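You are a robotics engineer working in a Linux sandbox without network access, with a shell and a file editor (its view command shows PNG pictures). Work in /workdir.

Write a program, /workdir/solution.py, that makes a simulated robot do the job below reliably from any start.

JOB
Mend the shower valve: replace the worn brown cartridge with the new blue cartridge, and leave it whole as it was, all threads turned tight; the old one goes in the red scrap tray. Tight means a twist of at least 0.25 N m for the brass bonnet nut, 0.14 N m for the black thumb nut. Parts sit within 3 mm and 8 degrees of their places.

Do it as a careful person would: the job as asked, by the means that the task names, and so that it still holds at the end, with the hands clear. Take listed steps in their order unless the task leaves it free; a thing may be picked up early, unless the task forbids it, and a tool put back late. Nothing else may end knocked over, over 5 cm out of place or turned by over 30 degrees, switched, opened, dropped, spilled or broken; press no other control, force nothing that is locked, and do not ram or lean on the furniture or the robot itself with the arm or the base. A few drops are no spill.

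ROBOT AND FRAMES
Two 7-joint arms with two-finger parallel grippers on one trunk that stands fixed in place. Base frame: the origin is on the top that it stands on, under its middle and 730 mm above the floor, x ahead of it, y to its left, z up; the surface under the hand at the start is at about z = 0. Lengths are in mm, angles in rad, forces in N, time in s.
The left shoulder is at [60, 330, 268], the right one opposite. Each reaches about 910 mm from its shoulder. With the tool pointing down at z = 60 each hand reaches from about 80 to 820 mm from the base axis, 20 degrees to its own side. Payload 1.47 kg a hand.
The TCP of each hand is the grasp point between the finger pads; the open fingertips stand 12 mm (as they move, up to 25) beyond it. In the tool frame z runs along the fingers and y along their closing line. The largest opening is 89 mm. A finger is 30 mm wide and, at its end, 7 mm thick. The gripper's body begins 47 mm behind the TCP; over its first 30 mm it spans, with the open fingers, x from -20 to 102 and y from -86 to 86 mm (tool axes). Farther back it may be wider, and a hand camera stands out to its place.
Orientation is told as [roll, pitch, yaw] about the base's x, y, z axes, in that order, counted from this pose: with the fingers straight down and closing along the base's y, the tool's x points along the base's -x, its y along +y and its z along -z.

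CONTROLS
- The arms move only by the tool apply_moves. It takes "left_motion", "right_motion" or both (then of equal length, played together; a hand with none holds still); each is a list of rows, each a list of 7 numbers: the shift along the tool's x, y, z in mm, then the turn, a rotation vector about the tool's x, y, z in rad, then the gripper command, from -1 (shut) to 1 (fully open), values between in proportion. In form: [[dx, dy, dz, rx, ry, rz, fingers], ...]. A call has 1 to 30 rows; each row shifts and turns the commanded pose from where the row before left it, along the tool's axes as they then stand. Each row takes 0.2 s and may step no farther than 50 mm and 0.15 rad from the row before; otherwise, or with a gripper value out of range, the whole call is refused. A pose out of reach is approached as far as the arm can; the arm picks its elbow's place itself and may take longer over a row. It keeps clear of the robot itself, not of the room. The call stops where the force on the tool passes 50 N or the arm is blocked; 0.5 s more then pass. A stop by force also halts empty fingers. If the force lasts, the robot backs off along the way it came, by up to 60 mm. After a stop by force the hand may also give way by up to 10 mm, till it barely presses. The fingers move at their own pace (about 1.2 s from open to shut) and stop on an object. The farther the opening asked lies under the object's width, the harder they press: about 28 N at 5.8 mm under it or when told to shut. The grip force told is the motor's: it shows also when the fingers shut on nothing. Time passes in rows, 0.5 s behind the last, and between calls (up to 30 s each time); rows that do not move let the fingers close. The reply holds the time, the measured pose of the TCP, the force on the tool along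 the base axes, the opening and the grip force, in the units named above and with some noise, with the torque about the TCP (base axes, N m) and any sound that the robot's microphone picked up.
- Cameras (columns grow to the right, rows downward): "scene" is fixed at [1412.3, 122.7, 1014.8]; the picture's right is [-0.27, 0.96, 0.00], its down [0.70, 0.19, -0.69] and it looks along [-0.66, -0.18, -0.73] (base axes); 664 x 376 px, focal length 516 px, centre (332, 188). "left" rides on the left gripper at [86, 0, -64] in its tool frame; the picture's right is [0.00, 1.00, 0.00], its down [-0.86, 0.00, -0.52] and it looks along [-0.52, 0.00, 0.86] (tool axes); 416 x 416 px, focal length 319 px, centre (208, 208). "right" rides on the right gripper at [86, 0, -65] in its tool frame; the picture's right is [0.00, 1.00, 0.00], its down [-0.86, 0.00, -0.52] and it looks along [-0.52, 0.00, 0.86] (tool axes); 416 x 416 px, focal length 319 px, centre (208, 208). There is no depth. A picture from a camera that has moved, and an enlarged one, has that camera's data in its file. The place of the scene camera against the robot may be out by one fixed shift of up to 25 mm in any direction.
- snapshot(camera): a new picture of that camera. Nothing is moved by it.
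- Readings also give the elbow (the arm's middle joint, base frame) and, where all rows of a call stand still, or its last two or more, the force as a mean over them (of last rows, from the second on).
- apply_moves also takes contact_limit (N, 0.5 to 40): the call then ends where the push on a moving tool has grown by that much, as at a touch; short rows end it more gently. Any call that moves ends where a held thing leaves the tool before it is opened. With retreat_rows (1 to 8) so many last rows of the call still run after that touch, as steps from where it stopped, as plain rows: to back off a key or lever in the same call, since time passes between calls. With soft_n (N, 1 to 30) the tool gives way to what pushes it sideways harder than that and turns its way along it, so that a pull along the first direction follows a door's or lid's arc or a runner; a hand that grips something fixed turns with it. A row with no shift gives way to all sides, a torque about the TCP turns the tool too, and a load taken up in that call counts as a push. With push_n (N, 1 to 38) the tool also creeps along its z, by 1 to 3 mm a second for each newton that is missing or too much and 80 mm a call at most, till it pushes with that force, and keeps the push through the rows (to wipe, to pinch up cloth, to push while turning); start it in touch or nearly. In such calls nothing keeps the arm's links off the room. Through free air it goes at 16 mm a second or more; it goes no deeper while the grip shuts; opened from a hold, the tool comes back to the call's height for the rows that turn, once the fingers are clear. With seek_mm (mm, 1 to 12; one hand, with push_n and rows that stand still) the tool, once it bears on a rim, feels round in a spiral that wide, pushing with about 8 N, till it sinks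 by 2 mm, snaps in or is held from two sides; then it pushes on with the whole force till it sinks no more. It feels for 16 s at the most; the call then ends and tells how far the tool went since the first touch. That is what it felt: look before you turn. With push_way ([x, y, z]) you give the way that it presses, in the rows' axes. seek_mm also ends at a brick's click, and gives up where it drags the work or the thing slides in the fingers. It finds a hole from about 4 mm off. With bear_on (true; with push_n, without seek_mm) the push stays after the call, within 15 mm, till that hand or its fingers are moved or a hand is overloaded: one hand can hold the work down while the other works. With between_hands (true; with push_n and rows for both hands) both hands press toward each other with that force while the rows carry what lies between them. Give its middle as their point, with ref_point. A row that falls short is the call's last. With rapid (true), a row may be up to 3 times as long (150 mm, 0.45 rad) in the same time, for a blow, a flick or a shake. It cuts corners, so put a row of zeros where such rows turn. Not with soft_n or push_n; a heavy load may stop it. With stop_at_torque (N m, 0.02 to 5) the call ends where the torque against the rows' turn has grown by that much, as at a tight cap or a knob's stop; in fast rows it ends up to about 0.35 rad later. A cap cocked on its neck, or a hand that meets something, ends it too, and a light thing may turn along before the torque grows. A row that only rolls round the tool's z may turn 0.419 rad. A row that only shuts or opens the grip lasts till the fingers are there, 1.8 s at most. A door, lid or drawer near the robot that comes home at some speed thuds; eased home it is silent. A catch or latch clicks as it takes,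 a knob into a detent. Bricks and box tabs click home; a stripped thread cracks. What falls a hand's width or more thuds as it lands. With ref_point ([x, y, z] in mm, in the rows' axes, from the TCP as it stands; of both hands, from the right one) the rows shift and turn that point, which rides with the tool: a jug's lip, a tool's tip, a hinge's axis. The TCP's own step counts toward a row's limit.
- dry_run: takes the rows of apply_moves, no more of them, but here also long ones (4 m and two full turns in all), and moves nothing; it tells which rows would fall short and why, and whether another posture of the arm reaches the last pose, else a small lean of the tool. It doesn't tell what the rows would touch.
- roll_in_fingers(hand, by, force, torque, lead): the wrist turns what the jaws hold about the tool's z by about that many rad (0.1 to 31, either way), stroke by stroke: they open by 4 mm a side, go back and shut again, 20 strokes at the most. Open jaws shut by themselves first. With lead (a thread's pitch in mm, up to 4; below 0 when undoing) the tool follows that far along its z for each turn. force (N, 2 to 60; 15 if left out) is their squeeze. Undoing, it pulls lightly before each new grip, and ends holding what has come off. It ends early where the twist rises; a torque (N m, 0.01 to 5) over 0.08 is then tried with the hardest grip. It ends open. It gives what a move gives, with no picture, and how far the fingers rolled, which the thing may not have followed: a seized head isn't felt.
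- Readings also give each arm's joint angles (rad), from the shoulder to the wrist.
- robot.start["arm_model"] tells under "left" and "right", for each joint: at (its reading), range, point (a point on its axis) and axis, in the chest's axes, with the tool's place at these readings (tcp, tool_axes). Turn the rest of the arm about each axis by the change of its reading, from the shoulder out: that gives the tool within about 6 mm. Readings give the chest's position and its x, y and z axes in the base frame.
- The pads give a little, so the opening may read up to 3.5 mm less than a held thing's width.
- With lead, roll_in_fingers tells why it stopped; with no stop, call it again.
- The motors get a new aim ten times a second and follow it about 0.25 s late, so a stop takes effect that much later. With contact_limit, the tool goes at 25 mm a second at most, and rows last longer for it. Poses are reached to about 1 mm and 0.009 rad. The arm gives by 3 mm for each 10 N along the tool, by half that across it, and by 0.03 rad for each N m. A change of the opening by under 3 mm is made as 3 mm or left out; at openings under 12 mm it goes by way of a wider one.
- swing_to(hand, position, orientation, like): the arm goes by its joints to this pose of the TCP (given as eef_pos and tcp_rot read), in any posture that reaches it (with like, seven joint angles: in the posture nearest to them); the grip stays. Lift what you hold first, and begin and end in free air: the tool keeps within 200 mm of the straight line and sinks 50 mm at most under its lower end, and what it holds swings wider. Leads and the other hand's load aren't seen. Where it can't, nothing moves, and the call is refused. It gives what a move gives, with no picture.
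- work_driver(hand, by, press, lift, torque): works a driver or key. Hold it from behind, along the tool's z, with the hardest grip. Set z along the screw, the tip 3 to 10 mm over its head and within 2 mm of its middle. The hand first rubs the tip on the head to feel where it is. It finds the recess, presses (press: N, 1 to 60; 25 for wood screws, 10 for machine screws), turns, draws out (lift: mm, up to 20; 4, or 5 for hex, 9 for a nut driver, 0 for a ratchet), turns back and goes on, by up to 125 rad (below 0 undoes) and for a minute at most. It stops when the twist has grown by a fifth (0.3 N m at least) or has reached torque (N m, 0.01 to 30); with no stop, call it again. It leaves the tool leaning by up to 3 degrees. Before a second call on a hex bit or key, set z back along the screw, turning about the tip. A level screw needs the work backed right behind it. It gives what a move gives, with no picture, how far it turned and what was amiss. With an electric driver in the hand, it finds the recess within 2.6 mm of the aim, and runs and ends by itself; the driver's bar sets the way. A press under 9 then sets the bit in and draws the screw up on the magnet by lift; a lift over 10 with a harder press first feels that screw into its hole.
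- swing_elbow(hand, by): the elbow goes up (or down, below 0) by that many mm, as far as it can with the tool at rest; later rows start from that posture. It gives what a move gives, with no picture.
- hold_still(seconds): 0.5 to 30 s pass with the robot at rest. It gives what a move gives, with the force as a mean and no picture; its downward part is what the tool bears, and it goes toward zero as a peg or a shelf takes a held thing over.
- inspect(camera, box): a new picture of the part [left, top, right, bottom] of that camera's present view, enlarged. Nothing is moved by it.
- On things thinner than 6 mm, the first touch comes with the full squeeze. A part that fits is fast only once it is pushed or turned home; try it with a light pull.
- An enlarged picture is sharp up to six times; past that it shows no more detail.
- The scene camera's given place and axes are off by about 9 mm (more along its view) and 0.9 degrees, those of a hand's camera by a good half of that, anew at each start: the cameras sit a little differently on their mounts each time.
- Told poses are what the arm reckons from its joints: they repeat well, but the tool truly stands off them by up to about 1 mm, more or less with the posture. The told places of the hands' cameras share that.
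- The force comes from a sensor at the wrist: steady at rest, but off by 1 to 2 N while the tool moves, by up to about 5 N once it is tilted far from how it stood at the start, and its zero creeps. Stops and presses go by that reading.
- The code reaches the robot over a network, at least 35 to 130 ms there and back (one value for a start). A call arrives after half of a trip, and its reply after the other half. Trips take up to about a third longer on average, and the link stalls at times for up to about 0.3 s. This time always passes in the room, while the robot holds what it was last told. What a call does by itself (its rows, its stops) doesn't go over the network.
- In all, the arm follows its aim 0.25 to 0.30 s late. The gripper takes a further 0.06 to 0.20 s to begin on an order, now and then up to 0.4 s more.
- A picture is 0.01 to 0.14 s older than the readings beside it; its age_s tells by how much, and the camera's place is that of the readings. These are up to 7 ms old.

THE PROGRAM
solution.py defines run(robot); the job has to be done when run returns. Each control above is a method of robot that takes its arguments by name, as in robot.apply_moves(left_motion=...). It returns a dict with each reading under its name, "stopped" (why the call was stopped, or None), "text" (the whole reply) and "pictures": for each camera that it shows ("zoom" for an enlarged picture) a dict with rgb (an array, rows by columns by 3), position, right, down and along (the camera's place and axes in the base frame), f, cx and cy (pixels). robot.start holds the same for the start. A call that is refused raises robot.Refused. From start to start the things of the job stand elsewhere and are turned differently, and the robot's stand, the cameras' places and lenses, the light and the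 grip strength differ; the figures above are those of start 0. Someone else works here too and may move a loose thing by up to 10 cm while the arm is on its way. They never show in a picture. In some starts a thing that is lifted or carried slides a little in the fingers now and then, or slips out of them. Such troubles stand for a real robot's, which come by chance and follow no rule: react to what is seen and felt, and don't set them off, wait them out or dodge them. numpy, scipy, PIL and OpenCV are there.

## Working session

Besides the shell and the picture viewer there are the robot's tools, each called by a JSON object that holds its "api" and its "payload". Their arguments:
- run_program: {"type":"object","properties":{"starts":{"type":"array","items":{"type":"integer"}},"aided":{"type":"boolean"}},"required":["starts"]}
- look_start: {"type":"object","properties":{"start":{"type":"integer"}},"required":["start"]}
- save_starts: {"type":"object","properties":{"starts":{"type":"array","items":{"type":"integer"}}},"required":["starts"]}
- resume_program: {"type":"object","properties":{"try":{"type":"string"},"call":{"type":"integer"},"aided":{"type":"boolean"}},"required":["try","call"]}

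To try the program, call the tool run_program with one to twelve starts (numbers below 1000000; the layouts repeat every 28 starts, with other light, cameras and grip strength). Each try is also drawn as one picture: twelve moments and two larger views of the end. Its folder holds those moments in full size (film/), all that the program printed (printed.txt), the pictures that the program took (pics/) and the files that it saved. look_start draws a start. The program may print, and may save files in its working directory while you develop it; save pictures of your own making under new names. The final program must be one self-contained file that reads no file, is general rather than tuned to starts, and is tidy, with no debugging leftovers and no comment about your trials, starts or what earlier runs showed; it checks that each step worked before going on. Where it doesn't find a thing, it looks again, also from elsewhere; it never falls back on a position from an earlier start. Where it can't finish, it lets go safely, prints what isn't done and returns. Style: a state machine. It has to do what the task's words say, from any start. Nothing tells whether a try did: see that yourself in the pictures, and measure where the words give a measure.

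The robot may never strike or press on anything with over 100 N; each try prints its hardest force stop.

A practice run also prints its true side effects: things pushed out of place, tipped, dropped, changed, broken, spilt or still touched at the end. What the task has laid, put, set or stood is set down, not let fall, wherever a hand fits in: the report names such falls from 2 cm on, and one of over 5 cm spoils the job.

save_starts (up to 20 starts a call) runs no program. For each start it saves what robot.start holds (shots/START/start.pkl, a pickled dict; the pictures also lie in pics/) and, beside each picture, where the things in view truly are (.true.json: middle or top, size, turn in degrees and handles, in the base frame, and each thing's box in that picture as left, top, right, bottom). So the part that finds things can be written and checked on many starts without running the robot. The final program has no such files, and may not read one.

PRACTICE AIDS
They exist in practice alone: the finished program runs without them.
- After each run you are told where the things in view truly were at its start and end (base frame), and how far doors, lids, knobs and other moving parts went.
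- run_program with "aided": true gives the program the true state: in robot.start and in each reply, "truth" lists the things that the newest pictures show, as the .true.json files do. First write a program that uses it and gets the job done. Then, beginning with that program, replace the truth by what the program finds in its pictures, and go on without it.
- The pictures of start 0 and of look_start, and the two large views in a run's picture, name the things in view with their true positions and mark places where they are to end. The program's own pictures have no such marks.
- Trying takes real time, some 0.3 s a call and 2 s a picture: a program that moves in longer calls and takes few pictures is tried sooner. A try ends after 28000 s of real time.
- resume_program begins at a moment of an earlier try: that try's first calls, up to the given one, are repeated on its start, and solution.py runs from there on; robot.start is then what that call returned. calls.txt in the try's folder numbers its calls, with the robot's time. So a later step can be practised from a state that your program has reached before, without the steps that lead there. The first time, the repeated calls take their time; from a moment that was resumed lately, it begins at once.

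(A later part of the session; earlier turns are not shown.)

```bash
cd /workdir && cat src/25_things.py src/30_view.py
```

```text
# ---------------------------------------------------------------- the things of the job

BOARD_TOP = 12.0
CARTRIDGE_SEAT = 59.5

STUD = turned_part((121, 135, 3, 3, 0), (135, 136, 3, 2, 0))
POST = turned_part((75, 118, 6, 6, 0)) + STUD
POSTS = POST.at(60, 0, 0) + POST.at(-60, 0, 0)
NECK = turned_part((50, 84, 23, 23, 15.5), (84, 99.5, 19, 19, 15.5), rims=[(99.5, 15.5)])
PIPES = Shape(boxes=[((-96, -11, 52), (-22, 11, 76)), ((22, -11, 52), (96, 11, 76))])
VALVE = slab(100, 65, BOARD_TOP, 50) + NECK + PIPES + POSTS

BARREL = turned_part((1.5, 49.5, 14, 14, 0), rims=[(10.5, 14), (28, 14)])
STEM = turned_part((49.5, 91.5, 5, 5, 0), (91.5, 95, 5, 4, 0))
CARTRIDGE = BARREL + STEM + Shape(walls=[(0, 0, 0, 1.5, 12.5, 14, 0)])
BONNET = turned_part((0, 26, 25, 25, 7.25), rims=[(26, 7.25), (0, 19.3)])
PLATE = (slab(80, 55, 0, 3) + turned_part((3, 17, 20, 20, 8.6), rims=[(17, 8.6)])
         + Shape(rims=[(60, 0, 3, 4), (-60, 0, 3, 4)]))
NUT = turned_part((0, 4, 8, 8, 3.25), (4, 14, 12.5, 12.5, 3.25), rims=[(14, 3.25), (0, 3.25)])
KNOB = turned_part((0, 6, 17, 17, 0), (6, 27.7, 22, 22, 0), (27.7, 33.3, 22, 17.3, 0),
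                   rims=[(33.3, 8), (0, 5.5)])

BOARD = slab(420, 170, 0, BOARD_TOP).at(0, -50, 0)       # in the valve's frame
TRAY_FLOOR = 4.0
TRAY = Shape(boxes=[((-65, -50, 0), (65, 50, TRAY_FLOOR)),
                    ((-65, -50, 0), (-60, 50, 30)), ((60, -50, 0), (65, 50, 30)),
                    ((-65, -50, 0), (65, -45, 30)), ((-65, 45, 0), (65, 50, 30))],
             lines=rectangle(65, 50, 30) + rectangle(60, 45, 30))
SHEET = slab(210, 148.5, -2, 0).at(0, 148.5, 0)          # from the middle of its lower edge
BEHIND_SHEET = Shape(boxes=[((-210, 0, -40), (210, 297, 0))])


class Thing:
    """Something on the bench. `paints` pairs each colour with the piece that shows it."""

    def __init__(self, name, shape, paints=(), solid=None):
        self.name, self.shape, self.paints = name, shape, paints
        self.solid = solid or shape
        self.pose = None

    @property
    def place(self):
        return self.pose(self.shape.middle)


class Thread:
    """A thread's pitch, how far a part travels along it, and the torque to tighten it with."""

    def __init__(self, pitch, travel, twist):
        self.pitch, self.travel, self.twist = pitch, travel, twist
        self.angle = 2 * np.pi * travel / pitch

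    def advance(self, angle):
        return self.pitch * angle / (2 * np.pi)


class Part(Thing):
    """A part of the valve, with its own z along its axis and its origin at its foot.

    seat:    where its foot is on the valve
    grip:    the TCP's height over its foot when it is held along its axis
    waists:  (height, width) of the places where it can be pinched; the first goes with `grip`
    guide:   the piece of the valve that it slips over or into, in the valve's frame
    """

    def __init__(self, name, shape, paints, seat, grip, waists, guide, thread=None):
        super().__init__(name, shape, paints)
        self.seat, self.grip, self.waists, self.guide, self.thread = vec(*seat), grip, waists, guide, thread
        self.width = waists[0][1]
        self.height = shape.corners[:, 2].max()
        self.mouth = guide.corners[:, 2].max()
        self.round = not shape.boxes
        self.skin = shape.skin(8)
        self.seated = True


def cartridge(name, paints):
    return Part(name, CARTRIDGE, paints, (0, 0, CARTRIDGE_SEAT), 77.5, [(72, 10), (28, 28)], NECK)


def thumb_nut(x):
    return Part("black thumb nut", NUT, [("black", NUT)], (x, 0, 121), 31, [(9, 25), (7, 25)], STUD.at(x, 0, 0),
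                Thread(1.0, 6.0, 0.2))


# ---------------------------------------------------------------- pictures

def ramp(values, off, on):
    return np.clip((values - off) / (on - off), 0, 1)


# How surely a pixel has each colour, from how much warmer, greener and lighter it is than the board.
COLOURS = {
    "blue": lambda warm, green, light: ramp(warm, -0.68, -1.02),
    "red": lambda warm, green, light: ramp(green, -0.2, -0.35),
    "brass": lambda warm, green, light: ramp(warm, 0.12, 0.3) * ramp(green, 0.05, 0.14),
    "brown": lambda warm, green, light: ((0.4 * ramp(warm, -0.6, -0.3) + 0.6 * ramp(warm, 0.04, 0.12))
                                         * ramp(green, -0.3, -0.2)),
    "grey": lambda warm, green, light: ramp(warm, -0.12, -0.28) * ramp(warm, -1.0, -0.8),
    "black": lambda warm, green, light: ramp(warm, -0.1, -0.25) * ramp(warm, -1.0, -0.8) * ramp(light, 0.0, -0.25),
    "white": lambda warm, green, light: ramp(warm, -0.12, -0.28) * ramp(light, 0.1, 0.4),
    "paper": lambda warm, green, light: 0.25 + 0.75 * ramp(warm, -0.08, -0.22) * ramp(light, -0.3, 0.0),
    "wood": lambda warm, green, light: ramp(np.abs(warm), 0.2, 0.1) * ramp(np.abs(green), 0.12, 0.06),
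}


class Eye:
    """What has been learnt about the hand camera: its true seat, and how the board looks to it."""

    def __init__(self, picture, tool):
        axes = np.array([picture[k] for k in ("right", "down", "along")], float).T
        self.mount = self.told_mount = tool.inverse() * Pose(picture["position"], rot(rotvec(axes)))
        self.f, self.centre = picture["f"], vec(picture["cx"], picture["cy"])
        self.wood = vec(135, 105, 72)


class View:
    """One picture of the hand camera. `load` is the shape and pose of what the fingers held."""

    def __init__(self, picture, eye, tool, gap, load=None):
        self.rgb = np.asarray(picture["rgb"], np.float32)
        self.f, self.centre = picture["f"], vec(picture["cx"], picture["cy"]) - 0.5
        self.eye, self.tool, self.gap, self.load = eye, tool, round(gap), load
        self.kept = {}

    def keep(self, key, make):
        if key not in self.kept:
            self.kept[key] = make()

    def halved(self):
        view = copy.copy(self)
        view.rgb, view.f, view.centre, view.kept = cv2.pyrDown(self.rgb), self.f / 2, self.centre / 2, {}
        return view

    def shrunk(self, point, scale):
        """The view with no less than that many pixels per mm at the point, if it has more."""
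        if self.scale(point) < 2 * scale or len(self.rgb) < 100:
            return self
        return self.keep("halved", self.halved).shrunk(point, scale)

    @property
    def camera(self):
        return self.tool * self.eye.mount

    def pixel(self, points, camera=None):
        q = (camera or self.camera).local(points)
        return self.centre + self.f * q[..., :2] / np.maximum(q[..., 2:], 10.0)

    def ray(self, pixel):
        return unit(self.camera.R @ vec(*(pixel - self.centre) / self.f, 1))

    def at_height(self, pixel, z):
        ray, eye = self.ray(pixel), self.camera.p
        return eye + ray * (z - eye[2]) / min(ray[2], -1e-3)

    def scale(self, point):
        """Pixels per mm at that point."""
        return self.f / max(norm(point - self.camera.p), 10.0)

    def silhouette(self, shape, pose):
        mask = np.zeros(self.rgb.shape[:2], np.uint8)
        camera = self.camera
        for hull in shape.hulls:
            corners = np.round(8 * self.pixel(pose(hull), camera)).astype(np.int32)
            cv2.fillConvexPoly(mask, cv2.convexHull(corners), 1, shift=3)
        return mask

    def shadow_of(self, solids, grown=2):
        """The pixels that these shapes cover, and a few more round them."""
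        mask = np.zeros(self.rgb.shape[:2], np.uint8)
        for shape, pose in solids:
            mask |= self.silhouette(shape, pose)
        return cv2.dilate(mask, np.ones((2 * grown + 1, 2 * grown + 1), np.uint8)) > 0

    @property
    def behind_load(self):
        return self.keep("load", lambda: self.shadow_of([self.load] if self.load else []))

    @property
    def behind_hand(self):
        return self.keep("hand", lambda: self.shadow_of([(fingers(self.gap), self.tool)]) | self.behind_load)

    def shows(self, points):
        """Which points are in the picture, and behind neither the fingers nor their load."""
        pixels = np.round(self.pixel(points)).astype(int)
        inside = np.clip(pixels, 2, np.array(self.rgb.shape[1::-1]) - 3)
        seen = (pixels == inside).all(1) & ~self.behind_load[inside[:, 1], inside[:, 0]]
        doubtful = seen & self.behind_hand[inside[:, 1], inside[:, 0]]
        eye, points = self.tool.local(self.camera.p), self.tool.local(points[doubtful])
        near = eye + (points - eye) * np.minimum(1, 150 / np.linalg.norm(points - eye, axis=1))[:, None]
        seen[doubtful] = ~fingers(self.gap).hides(near, eye, 0.8)
        return seen

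    def colour(self, name):
        """How surely each pixel has that colour. "dark" is much darker than what lies round it."""
        def make():
            r, g, b = np.log((cv2.GaussianBlur(self.rgb, (0, 0), 0.7) + 6) / (self.eye.wood + 6)).transpose(2, 0, 1)
            light = ((r + g + b) / 3).astype(np.float32)
            if name == "dark":
                return ramp(cv2.morphologyEx(light, cv2.MORPH_BLACKHAT, np.ones((41, 41), np.uint8)), 0.35, 0.75)
            return COLOURS[name](r - b, g - (r + b) / 2, light).astype(np.float32)
        return self.keep(name, make)

    def blobs(self, name, known=()):
        """The middles and areas of the patches of that colour which the known shapes don't cover."""
        mask = (self.colour(name) > 0.5) & ~self.behind_hand & ~self.shadow_of(known)
        mask = cv2.morphologyEx(mask.astype(np.uint8), cv2.MORPH_OPEN, np.ones((3, 3), np.uint8))
        _, _, stats, middles = cv2.connectedComponentsWithStats(mask)
        return list(zip(middles[1:], stats[1:, cv2.CC_STAT_AREA]))

    @staticmethod
    def sample(image, pixels):
        grid = np.ascontiguousarray(pixels.reshape(-1, 2), np.float32)
        count = len(grid)
        grid = np.vstack([grid, np.zeros((256 - count % 256, 2), np.float32)]).reshape(-1, 256, 2)
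        values = cv2.remap(image, grid, None, cv2.INTER_LINEAR, borderMode=cv2.BORDER_REPLICATE)
        return values.reshape(grid.size // 2, -1)[:count].reshape(pixels.shape[:-1] + image.shape[2:])

    @property
    def tones(self):
        return self.keep("tones", lambda: cv2.GaussianBlur(16 * np.sqrt(self.rgb + 4), (0, 0), 0.8))

    def edges_of(self, shape, pose):
        """The shape's edge points in sight (own frame), their pixels and the edges' normals."""
        points, ways = shape.outline(pose.local(self.camera.p), 3 / self.scale(pose(shape.middle)))
        seen = self.shows(pose(points))
        points, ways = points[seen], ways[seen]
        pixels = self.pixel(pose(points))
        along = unit(self.pixel(pose(points + 0.1 * ways)) - pixels)
        return points, pixels, along[:, ::-1] * (1, -1)


# ---------------------------------------------------------------- fitting shapes to pictures

WAYS = np.eye(6)                        # a fit may shift along x, y, z and turn about them
SLIDE, RISE, SHIFT = WAYS[:2], WAYS[2:3], WAYS[:3]
SLIDE_AND_TURN, SHIFT_AND_TURN = WAYS[[0, 1, 5]], WAYS[[0, 1, 2, 5]]


class Edges:
    """Where a picture shows a shape's edges, looked for within `reach` mm of where they should be."""

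    def __init__(self, view, shape, pose, reach):
        place = pose(shape.middle)
        self.view = view = view.shrunk(place, 3 / reach)
        self.window = window = max(2.0, reach * view.scale(place))
        self.points, pixels, self.normals = view.edges_of(shape, pose)
        offsets = 0.5 * np.arange(-round(2 * window) - 2, round(2 * window) + 3)
        across = pixels[:, None] + offsets[:, None] * self.normals[:, None]
        along = self.normals[:, None, ::-1] * (1, -1)
        profile = sum(view.sample(view.tones, across + k * along) for k in (-1, 0, 1)) / 3
        slope = np.sqrt(((profile[:, 2:] - profile[:, :-2]) ** 2).mean(-1))
        left, middle, right, offsets = slope[:, :-2], slope[:, 1:-1], slope[:, 2:], offsets[2:-2]
        merit = np.sqrt(middle) * ((middle >= left) & (middle >= right)) / (1 + (offsets / window) ** 2)
        row, best = np.arange(len(pixels)), merit.argmax(1)
        a, b, c = left[row, best], middle[row, best], right[row, best]
        self.offsets = offsets[best] + 0.25 * np.clip((a - c) / np.minimum(a - 2 * b + c, -1e-6), -1, 1)
        self.found = (self.normals * pixels).sum(1) + self.offsets
        self.clear = np.where(merit[row, best] > 0, b ** 2 / (b ** 2 + 9), 0)

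    def misses(self, pose, camera=None):
        pixels = self.view.pixel(pose(self.points), camera)
        return self.clear * ((self.normals * pixels).sum(1) - self.found) / self.window


def narrowing(reach, least=0.4):
    return np.geomspace(reach, least, 2 + int(np.log(reach / least) / 0.55))


def solve(misses, count):
    return least_squares(misses, np.zeros(count), loss="cauchy", f_scale=0.25, max_nfev=12).x


def fit(shape, pose, views, ways=SLIDE, reach=4.0):
    """Moves the pose in the given ways till the shape's edges lie on those in the pictures."""
    ways = ways / vec(1, 1, 1, *[shape.radius] * 3)
    for window in narrowing(reach):
        edges = [Edges(view, shape, pose, window) for view in views]

        def misses(x):
            moved = pose.nudged(x @ ways, shape.middle)
            return np.concatenate([e.misses(moved) for e in edges] + [0.1 * x / window])

        pose = pose.nudged(solve(misses, len(ways)) @ ways, shape.middle)
    return pose


def fit_mount(shape, pose, views, eye, reach):
    """Fits the shape's place on its level and the camera's true seat to several pictures."""
    steps = vec(1, 1, 0.01, 1, 1, 1, 0.005, 0.005, 0.005)
    for window in narrowing(reach):
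        edges = [Edges(view, shape, pose, window) for view in views]

        def unpack(x):
            return pose.nudged((x * steps)[:3] @ SLIDE_AND_TURN), eye.mount.nudged((x * steps)[3:])

        def misses(x):
            moved, mount = unpack(x)
            return np.concatenate([e.misses(moved, e.view.tool * mount) for e in edges] + [0.1 * x / window])

        pose, eye.mount = unpack(solve(misses, 9))
    return pose


def agreement(shape, pose, views):
    """The share of the shape's edges that the pictures show where the pose puts them."""
    edges = [Edges(view, shape, pose, 1.6) for view in views]
    good = sum((e.clear / (1 + (e.offsets / max(1.0, 0.35 * e.window)) ** 4)).sum() for e in edges)
    return good / max(20, sum(len(e.points) for e in edges))


def best_fit(shape, starts, views, ways, reach, enough=0.75):
    """The best of the fits from several starting poses, and its agreement."""
    best = (None, -1.0)
    for start in starts:
        pose = fit(shape, start, views, ways, reach)
        best = max(best, (pose, agreement(shape, pose, views)), key=lambda found: found[1])
        if best[1] > enough:
            break
    return best


class Paintwork:
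    """Scores poses of a thing by how its pieces cover their colours in some pictures."""

    def __init__(self, thing, place, views, known=()):
        self.shape, self.maps = thing.shape, []
        for view in views:
            view = view.shrunk(place, 18 / thing.shape.radius)
            in_sight = ~view.behind_hand & ~view.shadow_of(known, 0)
            for name, piece in thing.paints:
                self.maps.append((view, piece, ((2 * view.colour(name) - 1) * in_sight).astype(np.float32),
                                  in_sight.astype(np.uint8)))

    def score(self, pose):
        return sum(float(worth[view.silhouette(piece, pose) > 0].sum()) for view, piece, worth, _ in self.maps)

    def share(self, pose):
        """From -1, where the thing's outline holds none of its colours, to 1."""
        area = sum(int((view.silhouette(piece, pose) & in_sight).sum()) for view, piece, _, in_sight in self.maps)
        return self.score(pose) / max(area, 20)

    def climb(self, pose, ways, step):
        """The best pose that ever shorter steps lead to."""
        ways = ways / vec(1, 1, 1, *[self.shape.radius] * 3)
        best = self.score(pose)
        for _ in range(60):
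            before = best
            for way in np.vstack([ways, -ways]):
                trial = pose.nudged(way * step, self.shape.middle)
                score = self.score(trial)
                if score > best:
                    best, pose = score, trial
            if best == before:
                step /= 2
                if step < self.shape.radius / 60:
                    break
        return pose
```

```bash
cd /workdir && cat src/40_arm.py src/50_bench.py
```

```text
# ---------------------------------------------------------------- the arm

class Setback(Exception):
    """A step has not worked; the message says how."""


class Dropped(Setback):
    """What the fingers held has slipped out."""


def attitude(pose):
    """A tool pose's lean from straight down (a rotation vector) and its camera's bearing."""
    lean = swing(-Z, pose.axis)
    return rotvec(lean), bearing(lean.T @ pose.R[:, 0])


def line(start, goal, step=45.0, roll=None):
    """Poses a row apart from start to goal. `roll` says which way round the camera goes."""
    (lean0, side0), (lean1, side1) = attitude(start), attitude(goal)
    roll = wrap(side1 - side0) if roll is None else roll
    count = int(np.ceil(max(norm(goal.p - start.p) / step, (abs(roll) + norm(lean1 - lean0)) / 0.14, 1)))
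    return [Pose(start.p + t * (goal.p - start.p), rot(lean0 + t * (lean1 - lean0)) @ hand_axes(side0 + t * roll))
            for t in np.arange(1, count + 1) / count]


class Arm:
    """One arm: its readings, the pose it was last sent to, and moves made of rows."""

    WRIST_LENGTH, WRIST_OFFSET, FOREARM_RADIUS, SPAN, ROLL_RANGE = 247.0, 76.0, 52.0, 648.0, 2.45

    def __init__(self, robot, side):
        self.robot, self.side = robot, side
        self.shoulder = vec(*robot.start["chest position"]) + robot.start["arm_model"][side]["point"][0]
        self.held_width = None
        self.read(robot.start)
        self.aim, self.opening, self.idle_force = self.pose, self.gap, self.reading

    def read(self, reply):
        self.text, side = reply["text"], self.side
        turn = Rotation.from_euler("xyz", reply[side + "_tcp_rot"]).as_matrix()
        self.pose = Pose(reply[side + "_eef_pos"], turn @ DOWN)
        self.reading = vec(*reply[side + "_wrist_force"])
        self.gap, self.last_joint = reply[side + "_finger_gap"], reply[side + "_joint angles"][6]
        whole = not reply["stopped"] and "out of reach" not in self.text
        if not whole:
            self.aim = self.pose
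        if self.held_width and (self.gap < self.held_width - 6 or "left the tool" in self.text):
            self.held_width = None
            raise Dropped("it slipped out of the fingers")
        return whole

    @property
    def force(self):
        return self.reading - self.idle_force

    def azimuth(self, point):
        return bearing(point - self.shoulder)

    def roll_of(self, pose):
        """How far the camera is turned from pointing away from the shoulder."""
        return wrap(attitude(pose)[1] - self.azimuth(pose((0, 0, -self.WRIST_LENGTH))))

    def roll_to(self, goal):
        """The turn of the camera that leads to the goal without passing the last joint's stop."""
        now = wrap(self.roll_of(self.aim) + self.last_joint) - self.last_joint
        rough = self.roll_of(goal) - now
        return rough + wrap(attitude(goal)[1] - attitude(self.aim)[1] - rough)

    def reaches(self, pose, spare=6.0):
        wrist = pose((0, 0, -self.WRIST_LENGTH)) - self.shoulder
        span = np.hypot(wrist @ pose.axis, norm(np.cross(wrist, pose.axis)) - self.WRIST_OFFSET)
        return (span < self.SPAN - spare and norm(wrist[:2]) > 220 and abs(self.roll_of(pose)) < self.ROLL_RANGE)

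    def forearm(self, pose):
        """Points along the lowest line that the forearm may take with the tool at this pose."""
        wrist = pose((0, 0, -self.WRIST_LENGTH))
        inward = self.shoulder - wrist
        joint = wrist + self.WRIST_OFFSET * unit(inward - pose.axis * (inward @ pose.axis))
        return joint + np.outer(np.arange(0, 250, 10), unit(self.shoulder - joint))

    def rows(self, path):
        grip = float(np.clip(2 * self.opening / WIDE_OPEN - 1, -1, 1))
        return [[*map(float, a.local(b.p)), *map(float, rotvec(a.R.T @ b.R)), grip]
                for a, b in zip([self.aim] + path, path)]

    def could_follow(self, path):
        rows = self.rows(path[::-int(np.ceil(len(path) / 30))][::-1])
        return "would fall short" not in self.robot.dry_run(**{self.side + "_motion": rows})["text"]

    def play(self, path, **options):
        """Sends the tool through the poses, a row each. Tells whether nothing stopped it."""
        for first in range(0, len(path), 30):
            rows = self.rows(path[first:first + 30])
            self.aim = path[first:first + 30][-1]
            if not self.read(self.robot.apply_moves(**{self.side + "_motion": rows}, **options)):
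                return False
        return True

    def fly(self, path):
        """A move through free air."""
        goal = path[-1]
        if not self.play(path):
            raise Setback("the arm did not get where it was sent")
        self.idle_force = self.reading
        if norm(self.pose.p - goal.p) > 1.3 or norm(rotvec(self.pose.R.T @ goal.R)) > 0.013:
            self.aim = self.pose
            self.play(line(self.aim, goal))

    def feel(self, goal, limit=4.0):
        """A slow move that ends at a touch. Tells whether it went all the way."""
        return self.play(line(self.aim, goal, 4.0), contact_limit=limit)

    def lean_on(self, depth):
        """One short step down, or up, that also gives way to any sideways force."""
        sideways = flat(self.force)
        self.play([self.aim.shifted(0.25 * sideways * (norm(sideways) > 1) - Z * depth)])

    def relax(self):
        """Takes the strain out of the arm: the tool then neither pushes nor pulls."""
        if norm(self.force) > 6:
            self.play([self.pose])
        for _ in range(4):
            if norm(self.force) < 2.5:
                break
            self.play([self.aim.shifted(self.force * (0.2, 0.2, 0.45))])
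        self.aim = self.pose

    def set_fingers(self, opening):
        self.held_width, self.opening = None, opening
        self.play([self.aim])

    def roll_in_fingers(self, **how):
        """Gives the angle that the fingers rolled."""
        self.held_width = None
        self.read(self.robot.roll_in_fingers(hand=self.side, **how))
        self.aim, self.opening = self.pose, self.gap
        rolled = re.search(r"fingers rolled: (\S+)", self.text)
        return abs(float(rolled.group(1))) if rolled else 0.0

    def picture(self, box=None):
        if box is None:
            return self.robot.snapshot(camera=self.side)["pictures"][self.side]
        return self.robot.inspect(camera=self.side, box=box)["pictures"]["zoom"]


# ---------------------------------------------------------------- the bench

class Bench:
    """All the things, where they are known to be, and the room between them."""

    GRID = np.mgrid[-415:416:5.0, -215:116:5.0, BOARD_TOP:BOARD_TOP + 1][..., 0].transpose(1, 2, 0)

    def __init__(self):
        self.board, self.bare = Thing("board", BOARD), None
        self.valve = Thing("valve", VALVE, [("brass", NECK + PIPES + POSTS)])
        self.leaflet = Thing("leaflet", SHEET, [("paper", SHEET)], BEHIND_SHEET)
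        self.tray = Thing("red scrap tray", TRAY, [("red", TRAY)])
        self.knob = Part("knob", KNOB, [("white", KNOB)], (0, 0, 139), 29, [(17, 44)],
                         STEM.at(0, 0, CARTRIDGE_SEAT))
        self.nuts = [thumb_nut(-60), thumb_nut(60)]
        self.plate = Part("cover plate", PLATE, [("grey", PLATE)], (0, 0, 118), 30, [(11, 40)], POSTS)
        self.bonnet = Part("brass bonnet nut", BONNET, [("brass", BONNET)], (0, 0, 88), 34, [(13, 50)],
                           NECK, Thread(1.5, 4.5, 0.35))
        self.old = cartridge("worn cartridge", [("brass", STEM), ("brown", BARREL)])
        self.new = cartridge("new cartridge", [("blue", BARREL), ("brass", STEM)])
        self.new.seated = False
        self.parts = [self.knob, *self.nuts, self.plate, self.bonnet, self.old, self.new]
        self.face = sum((part.shape.at(*part.seat) for part in (self.plate, *self.nuts, self.knob)), Shape())

    def known(self, but=()):
        things = [self.valve, self.leaflet, self.tray, *self.parts]
        return [thing for thing in things if thing.pose is not None and thing not in but]

    def assembly(self):
        """The valve's shape with all that is on it."""
        return sum((part.shape.at(*part.seat) for part in self.parts if part.seated), VALVE)

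    def seat_of(self, part):
        return self.valve.pose * Pose(part.seat)

    def put_valve(self, pose):
        self.valve.pose = pose
        for part in self.parts:
            if part.seated:
                part.pose = self.seat_of(part)

    def over_floor(self, points):
        """The heights of points over the board or, beside it, over the table."""
        if self.board.pose is None:
            return points[:, 2] - BOARD_TOP
        return np.minimum(points[:, 2], BOARD.distance(self.board.pose.local(points)))

    def among_things(self, points, but=(), enough=40.0):
        """How far each point is from the nearest thing, if that is less than enough."""
        room = np.full(len(points), enough)
        for thing in self.known(but):
            local = thing.pose.local(points)
            near = np.linalg.norm(local - thing.solid.middle, axis=1) < thing.solid.radius + enough
            if near.any():
                room[near] = np.minimum(room[near], thing.solid.distance(local[near]))
        return room

    def room(self, tool, gap, load=None, but=()):
        """The least room round the hand and its load (a part and its pose in the tool)."""
        points, spare = hand_points(round(gap))
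        points = tool(points)
        room = (self.among_things(points, but, 55.0) - spare).min()
        if load:
            room = min(room, self.among_things((tool * load[1])(load[0].skin), but).min())
        return room

    def headroom(self, tool, gap):
        """The least room under the hand."""
        points, spare = hand_points(round(gap))
        return (self.over_floor(tool(points)) - spare).min()

    def from_board_edge(self, points):
        """How far inside the board's edge each point lies, seen from above."""
        low, high = BOARD.boxes[0]
        local = self.board.pose.local(points)
        return np.minimum(local - low, high - local)[..., :2].min(-1)

    def in_sight(self, eye, point, clear, but=()):
        """Whether nothing stands between the eye and a ball of that radius round the point."""
        steps = np.arange(clear, norm(eye - point), 3.0)[:, None]
        return self.among_things(point + steps * unit(eye - point), but).min() > 1

    def painted(self, colour, but=()):
        """The shapes and poses of the known things that show this colour."""
        alike = {"black": ("black", "blue"), "grey": ("grey", "white", "black")}.get(colour, (colour,))
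        return [(piece, thing.pose) for thing in self.known(but) for name, piece in thing.paints
                if name in alike or thing is self.leaflet]

    def map_bare_wood(self, views):
        """Notes for each spot of the board how far round it the pictures show nothing but wood."""
        bare = np.zeros(self.GRID.shape[:2], bool)
        for view in views:
            grey = view.tones.mean(-1)
            busy = np.hypot(cv2.Sobel(grey, -1, 1, 0), cv2.Sobel(grey, -1, 0, 1)) > 40
            plain = (view.colour("wood") > 0.5) & ~busy & ~view.behind_hand
            plain &= ~view.shadow_of([(thing.solid, thing.pose) for thing in self.known()])
            plain[[0, -1]] = plain[:, [0, -1]] = False
            bare |= view.sample(plain.astype(np.float32), view.pixel(self.board.pose(self.GRID))) > 0.5
        bare[[0, -1]] = bare[:, [0, -1]] = False
        self.bare = 5 * cv2.distanceTransform(bare.astype(np.uint8), cv2.DIST_L2, 5)

    def bare_round(self, points):
        """How far the board is bare round the spots under these points."""
        cells = np.round((self.board.pose.local(points) - self.GRID[0, 0])[:, :2] / 5).astype(int)
        return self.bare[tuple(np.clip(cells, 0, np.array(self.bare.shape) - 1).T)]
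```

```bash
cd /workdir && cat src/60_look.py
```

```text
# ---------------------------------------------------------------- moving about and finding things

class Scout:
    """The working arm as it moves clear of the things and finds them with its camera."""

    def __init__(self, robot, bench):
        self.arm, self.bench = Arm(robot, "right"), bench
        self.eye = Eye(robot.start["pictures"]["right"], self.arm.pose)
        self.front = 0.0                # the bearing from the valve away from the leaflet
        self.load = None                # the part in the fingers, and its pose in the tool

    # ---- moving

    def is_free(self, tool):
        gap = max(self.arm.gap, self.arm.opening)
        if self.load and self.bench.over_floor((tool * self.load[1])(self.load[0].skin)).min() < 15:
            return False
        return self.bench.room(tool, gap, self.load) > 18 and self.bench.headroom(tool, gap) > 12

    def drawn_in(self, tool):
        """The pose, brought toward the shoulder if it lies too far out."""
        inward = -heading(self.arm.azimuth(tool.p))
        nearer = (tool.shifted(inward * distance) for distance in range(0, 150, 10))
        return next(filter(self.arm.reaches, nearer), tool)

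    def route(self, goal):
        """Up, across and down to the goal, no higher than is needed to pass clear of everything."""
        start, roll = self.arm.aim, self.arm.roll_to(goal)
        for height in np.arange(min(start.p[2], goal.p[2]), 440, 15):
            up, over = [self.drawn_in(end.raised_to(height)) if height > end.p[2] else end for end in (start, goal)]
            path = line(up, over, 45, roll)
            if all(map(self.is_free, [up] + path[::-1])):
                break
        if up is not start:
            path = line(start, up, 25) + [up] + path
        if over is not goal:
            path = path + [over] + line(over, goal, 25)
        return path

    def travel(self, goal):
        self.arm.fly(self.route(goal))

    # ---- taking pictures

    def view(self, point=None, half=None, past_load=True):
        """A picture from where the hand is, enlarged to show `half` mm round the point."""
        arm, eye, box = self.arm, self.eye, None
        if half is not None:
            local = (arm.pose * eye.mount).local(point)
            size = max(35.0, half * eye.f / local[2])
            if size < 0.85 * eye.centre.min():
                middle = np.clip(eye.centre + eye.f * local[:2] / local[2], size, 2 * eye.centre - size)
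                box = [int(round(edge)) for edge in (*(middle - size), *(middle + size))]
        load = (self.load[0].shape, arm.pose * self.load[1]) if self.load and past_load else None
        return View(arm.picture(box), eye, arm.pose, arm.gap, load)

    def go_to_see(self, point, distance, side=None, size=30.0):
        """Brings the camera that far from the point, with a clear sight of it past the hand."""
        side = self.front if side is None else side
        sight = vec(-np.sin(9 * DEGREE), 0, np.cos(9 * DEGREE)) if self.load else self.eye.mount.axis
        outward = heading(self.arm.azimuth(point) - np.pi / 2)
        ways = [(turn, lean) for turn in wrap(around(12)) for lean in np.arange(0, 61, 15) * DEGREE]
        for turn, lean in sorted(ways, key=lambda way: abs(way[0]) + 2.5 * way[1]):
            R = rot(outward * lean) @ hand_axes(side + turn)
            tool = Pose(point - R @ (self.eye.mount.p + distance * sight), R)
            camera = tool(self.eye.mount.p)
            if (self.arm.reaches(tool, 15) and camera[2] - point[2] > 0.55 * distance and self.is_free(tool)
                    and self.bench.in_sight(camera, point, size)):
                return self.travel(tool)
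        raise Setback("there is no place to look from")

    def look(self, point, distance, half=None, side=None, size=30.0):
        self.go_to_see(point, distance, side, size)
        return self.view(point, half)

    def overview(self, point, height, roll):
        """A picture from high over the point, with the camera turned so far from outward."""
        self.travel(self.drawn_in(Pose(flat(point) + Z * height, hand_axes(self.arm.azimuth(point) + roll))))
        return self.view()

    # ---- the first look round

    def spot_valve(self, view):
        """The whole valve's pose, or None: dark nuts on a colourless plate with wood all round it."""
        rims = rectangle(1, 1, 0)
        frame = np.vstack([np.linspace(a, b, 5, endpoint=False) for a, b in rims])
        on_plate, off_plate = frame * (72, 45, 0) + 121 * Z, frame * (92, 67, 0) + 121 * Z
        nuts, knob = vec((60, 7, 135), (-60, 7, 135), (60, -7, 135), (-60, -7, 135)), frame * (10, 10, 0) + 172 * Z
        starts = []
        for pixel, area in view.blobs("dark"):
            point = view.at_height(pixel, 133)
            if 100 < area / view.scale(point) ** 2 < 1100 and norm(point - self.arm.shoulder) < 850:
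                starts += [Pose(flat(point) + 60 * heading(yaw), rot(Z * yaw)) for yaw in around(36)]

        def likeness(pose):
            return sum(view.sample(view.colour(name), view.pixel(pose(points))).mean() * weight
                       for name, points, weight in (("grey", on_plate, 1), ("grey", off_plate, -1),
                                                    ("dark", nuts, 0.7), ("white", knob, 0.3)))

        pose, agreed = best_fit(self.bench.face, sorted(starts, key=likeness, reverse=True)[:8], [view],
                                SLIDE_AND_TURN, 8, 0.6)
        return pose if agreed > 0.35 and likeness(pose) > 1 else None

    def learn_wood(self, views):
        ring = self.bench.valve.pose([r * heading(a) + Z * BOARD_TOP for r in (140, 180) for a in around(30)])
        colours = np.vstack([view.sample(view.rgb, view.pixel(ring[view.shows(ring)])) for view in views])
        warmth = np.log((colours[:, 0] + 6) / (colours[:, 2] + 6))
        wood = colours[(warmth > 0.35) & (warmth < 0.9)]
        if len(wood) > 10:
            self.eye.wood = np.median(wood, axis=0)
        for view in views:
            view.kept.clear()

    def spot_board(self, valve, views):
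        """The board's pose. It lies square to the valve, one way round or the other."""
        starts = (valve.shifted(shift) * Pose((0, 0, 0), rot(Z * turn))
                  for shift in shifts(100, 25) for turn in (0, np.pi))
        pose, agreed = best_fit(BOARD, starts, views[1:], SLIDE, 14, 0.33)
        if agreed < 0.2:
            raise Setback("the board is not to be made out")
        return pose

    def spot_leaflet(self, board, views):
        """The leaflet stands behind the valve and leans away from it."""
        bench, leaflet = self.bench, self.bench.leaflet
        paint = Paintwork(leaflet, bench.valve.place, views, [(bench.assembly(), bench.valve.pose)])
        starts = [board * Pose((0, 0, 0), rot(Z * yaw)) * Pose((0, away, 5), rot(X * 60 * DEGREE))
                  for yaw in (-0.5, -0.25, 0, 0.25, 0.5) for away in (90, 130, 170, 210, 260)]
        likeliest = sorted(starts, key=paint.score, reverse=True)[:4]
        stood = (paint.climb(start, SLIDE_AND_TURN, 20) for start in likeliest)
        guesses = (guess for pose in stood for guess in (pose, paint.climb(pose, WAYS, 20)))
        pose, agreed = best_fit(SHEET, guesses, views, WAYS, 25, 0.7)
        if agreed < 0.3:
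            raise Setback("the leaflet is not to be seen")
        leaflet.pose = pose

    def survey(self, attempt):
        """Finds the valve, the board and the leaflet, and learns how the camera truly sits."""
        bench, arm, face = self.bench, self.arm, self.bench.face
        self.eye.mount = self.eye.told_mount
        stands = [(400, 37), (540, 30), (440, 55), (400, 0), (400, -40)]
        for radius, angle in stands[attempt % len(stands):] + stands[:attempt % len(stands)]:
            views = [self.overview(arm.shoulder + radius * heading(angle * DEGREE), 400, 135 * DEGREE)]
            pose = self.spot_valve(views[0])
            if pose is not None:
                break
        else:
            raise Setback("the valve is not to be seen")
        views += [self.overview(pose.p, 370, roll * DEGREE) for roll in (135, 45, -45, -135)]
        pose = fit_mount(face, pose, views, self.eye, 16)
        if agreement(face, pose, views) < 0.4:
            raise Setback("what looked like the valve is not")
        bench.put_valve(pose)
        self.learn_wood(views)
        board = self.spot_board(pose, views)
        pose = Pose(pose.p, board.R)
        bench.put_valve(pose)
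        self.spot_leaflet(board, views)
        self.front = bearing(-pose.R[:, 1])
        near = [self.look(pose((0, 0, 130)), distance, None, self.front + turn * DEGREE, 60)
                for turn, distance in ((0, 175), (90, 190), (180, 175))]
        bench.put_valve(fit_mount(face, pose, views + near, self.eye, 3))
        if agreement(face, bench.valve.pose, near) < 0.45:
            raise Setback("the pictures of the valve disagree")
        self.search_tray(views)
        self.search(bench.new, views)
        bench.board.pose = board
        bench.map_bare_wood(views)

    # ---- finding things

    def wide_views(self, first):
        """Pictures of the whole bench, one at a time, beginning with the place given."""
        valve = self.bench.valve.pose
        places = [valve((x, y, BOARD_TOP)) for x in (-300, 0, 300) for y in (-110, 120)]
        places = [flat(first) + Z * BOARD_TOP] + sorted(places, key=lambda place: norm(place - first))
        for turn in (0, np.pi, np.pi / 2):
            for place in places[:7 if turn < 2 else 3]:
                try:
                    yield self.look(place, 400, None, self.front + turn, 140)
                except Dropped:
                    raise
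                except Setback:
                    continue

    def sightings(self, thing, view):
        """The pixels of the patches that might be the thing, the likeliest first."""
        name, piece = thing.paints[0]
        usual = np.prod(np.sort(np.ptp(piece.corners, axis=0))[1:])
        found = []
        for pixel, area in view.blobs(name, self.bench.painted(name, [thing])):
            point = view.at_height(pixel, 30)
            size = area / view.scale(point) ** 2 / usual
            along, across, _ = self.bench.valve.pose.local(point)
            if 0.15 < size < 3.5 and abs(along) < 520 and -270 < across < 400:
                found.append((abs(np.log(size)), pixel))
        return [pixel for _, pixel in sorted(found, key=lambda item: item[0])]

    def fit_tray(self, point, views):
        tray = self.bench.tray
        paint = Paintwork(tray, point, views)
        starts = [Pose(flat(point) + Z * BOARD_TOP, rot(Z * yaw)) for yaw in around(8)[:4]]
        pose = max((paint.climb(start, SLIDE_AND_TURN, 8) for start in starts), key=paint.score)
        pose = fit(TRAY, pose, views, SLIDE_AND_TURN, 4)
        if paint.share(pose) < 0.5 or agreement(TRAY, pose, views) < 0.3:
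            return False
        tray.pose = pose
        return True

    def search_tray(self, views=()):
        tray = self.bench.tray
        last = (tray if tray.pose is not None else self.bench.valve).place
        for view in chain(views, self.wide_views(last)):
            for pixel in self.sightings(tray, view):
                if self.fit_tray(view.at_height(pixel, 30), list(views) if view in views else [view]):
                    return
        raise Setback("the tray is not to be seen")

    def locate_tray(self):
        """Finds the tray anew. Gives the picture that shows it."""
        tray = self.bench.tray
        for _ in range(2):
            view = self.look(tray.place, 360, 130, size=90)
            if self.fit_tray(tray.place, [view]):
                return view
            self.search_tray()
        raise Setback("the tray is not to be made out")

    def tray_is_under_hand(self):
        tray = self.bench.tray
        return Paintwork(tray, tray.place, [self.view()]).share(tray.pose) > 0.35

    def tray_is_filled(self):
        """Whether something of the cartridge's size hides the red inside of the tray."""
        view, tray = self.locate_tray(), self.bench.tray
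        inside = (view.silhouette(slab(58, 43, 29, 30), tray.pose) > 0) & ~view.behind_hand
        return (view.colour("red")[inside] < 0.5).sum() / view.scale(tray.place) ** 2 > 700

    def recognise(self, part, point, views):
        """The part's pose, whichever way up it lies near the point, or None."""
        shape, (name, piece) = part.shape, part.paints[0]
        paint = Paintwork(part, point, views, self.bench.painted(name, [part]))
        if part.round:
            turns = [rot(heading(yaw) * tilt * DEGREE) for tilt, ways in ((0, 1), (50, 8), (90, 12))
                     for yaw in around(ways)]
        else:
            turns = [rot(Z * yaw) for yaw in around(12)[:6]]
        poses = [paint.climb(Pose(point - R @ piece.middle, R), SHIFT, shape.radius / 6) for R in turns]
        poses = [paint.climb(pose, WAYS, shape.radius / 6) for pose in sorted(poses, key=paint.score)[-4:]]
        if part.round:
            poses += [pose.nudged(np.r_[0, 0, 0, np.pi * pose.R[:, 0]], shape.middle) for pose in poses]
        found = []
        for pose in poses:
            pose = fit(shape, pose, views, WAYS, 3)
            square = round(pose.tilt / (np.pi / 2)) * np.pi / 2
            settled = pose.nudged(np.r_[0, 0, 0, unit(np.cross(Z, pose.axis)) * (square - pose.tilt)], shape.middle)
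            for trial, favour in ((pose, 1.0), (fit(shape, settled, views, SHIFT_AND_TURN, 3), 1.25)):
                agreed = agreement(shape, trial, views)
                if agreed > 0.4 and paint.share(trial) > -0.2 and -6 < trial(shape.corners)[:, 2].min() < 165:
                    edges = sum(len(view.edges_of(shape, trial)[0]) for view in views)
                    found.append((favour * (agreed - 0.35) * np.sqrt(edges), trial))
        return max(found, key=lambda item: item[0], default=(0, None))[1]

    def examine(self, part, view, pixel):
        """Looks at a patch from two more sides. Gives the part's pose if that is what it is."""
        side, radius = attitude(view.tool)[1], part.shape.radius
        point, ray = view.at_height(pixel, 45), view.ray(pixel)
        second = self.look(point, 260 + radius, 90 + radius, side + np.pi / 2, 45)
        meetings = [meeting(view.camera.p, ray, second.camera.p, second.ray(other))
                    for other in self.sightings(part, second)]
        miss, point = min((m for m in meetings if -10 < m[1][2] < 190), key=lambda m: m[0], default=(99, point))
        if miss > 10 + radius / 2:
            return None
        views = [self.look(point, 170 + radius, 25 + radius, attitude(second.tool)[1] + turn, radius)
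                 for turn in (0, -100 * DEGREE)]
        return self.recognise(part, point, views)

    def search(self, part, views=(), last=None):
        part.pose, ruled_out = None, []
        for view in chain(views, self.wide_views(self.bench.valve.place if last is None else last)):
            for pixel in self.sightings(part, view)[:3]:
                point = view.at_height(pixel, 30)
                if sum(norm(point - other) < 30 for other in ruled_out) < 2:
                    part.pose = self.examine(part, view, pixel)
                    if part.pose is not None:
                        return
                    ruled_out.append(point)
        raise Setback("it is not to be seen")

    def confirm(self, part):
        """Looks at the part where it is thought to be. Tells whether it is there."""
        shape, pose, radius = part.shape, part.pose, part.shape.radius
        view = self.look(part.place, 175 + radius, 18 + radius, size=radius)
        ways = SLIDE if part.round and pose.tilt < 0.05 else SLIDE_AND_TURN
        paint = Paintwork(part, part.place, [view], self.bench.painted(part.paints[0][0], [part]))
        pose, agreed = best_fit(shape, [pose, paint.climb(pose, ways, 3)], [view], ways, 3)
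        if agreed < 0.45 or paint.share(pose) < -0.2:
            return False
        part.pose = pose
        return True

    def locate(self, part, last):
        if part.pose is None or not self.confirm(part):
            self.search(part, last=last if part.pose is None else part.place)

    def locate_valve(self, side=None):
        """Finds the valve anew. Gives the picture that shows it."""
        bench, shape = self.bench, self.bench.assembly()
        for turn in (0, 60 * DEGREE, -60 * DEGREE):
            pose = bench.valve.pose
            view = self.look(pose((0, 0, 115)), 225, 100, (self.front if side is None else side) + turn, 70)
            pose, agreed = best_fit(shape, [pose], [view], SLIDE_AND_TURN, 5)
            if agreed > 0.4:
                bench.put_valve(pose)
                return view
            wide = self.look(bench.valve.place, 380, None, size=120)
            starts = map(bench.valve.pose.shifted, shifts(105, 15))
            pose, agreed = best_fit(shape, starts, [wide], SLIDE_AND_TURN, 10, 0.55)
            if agreed > 0.35:
                bench.put_valve(pose)
        raise Setback("the valve is not to be made out")
```

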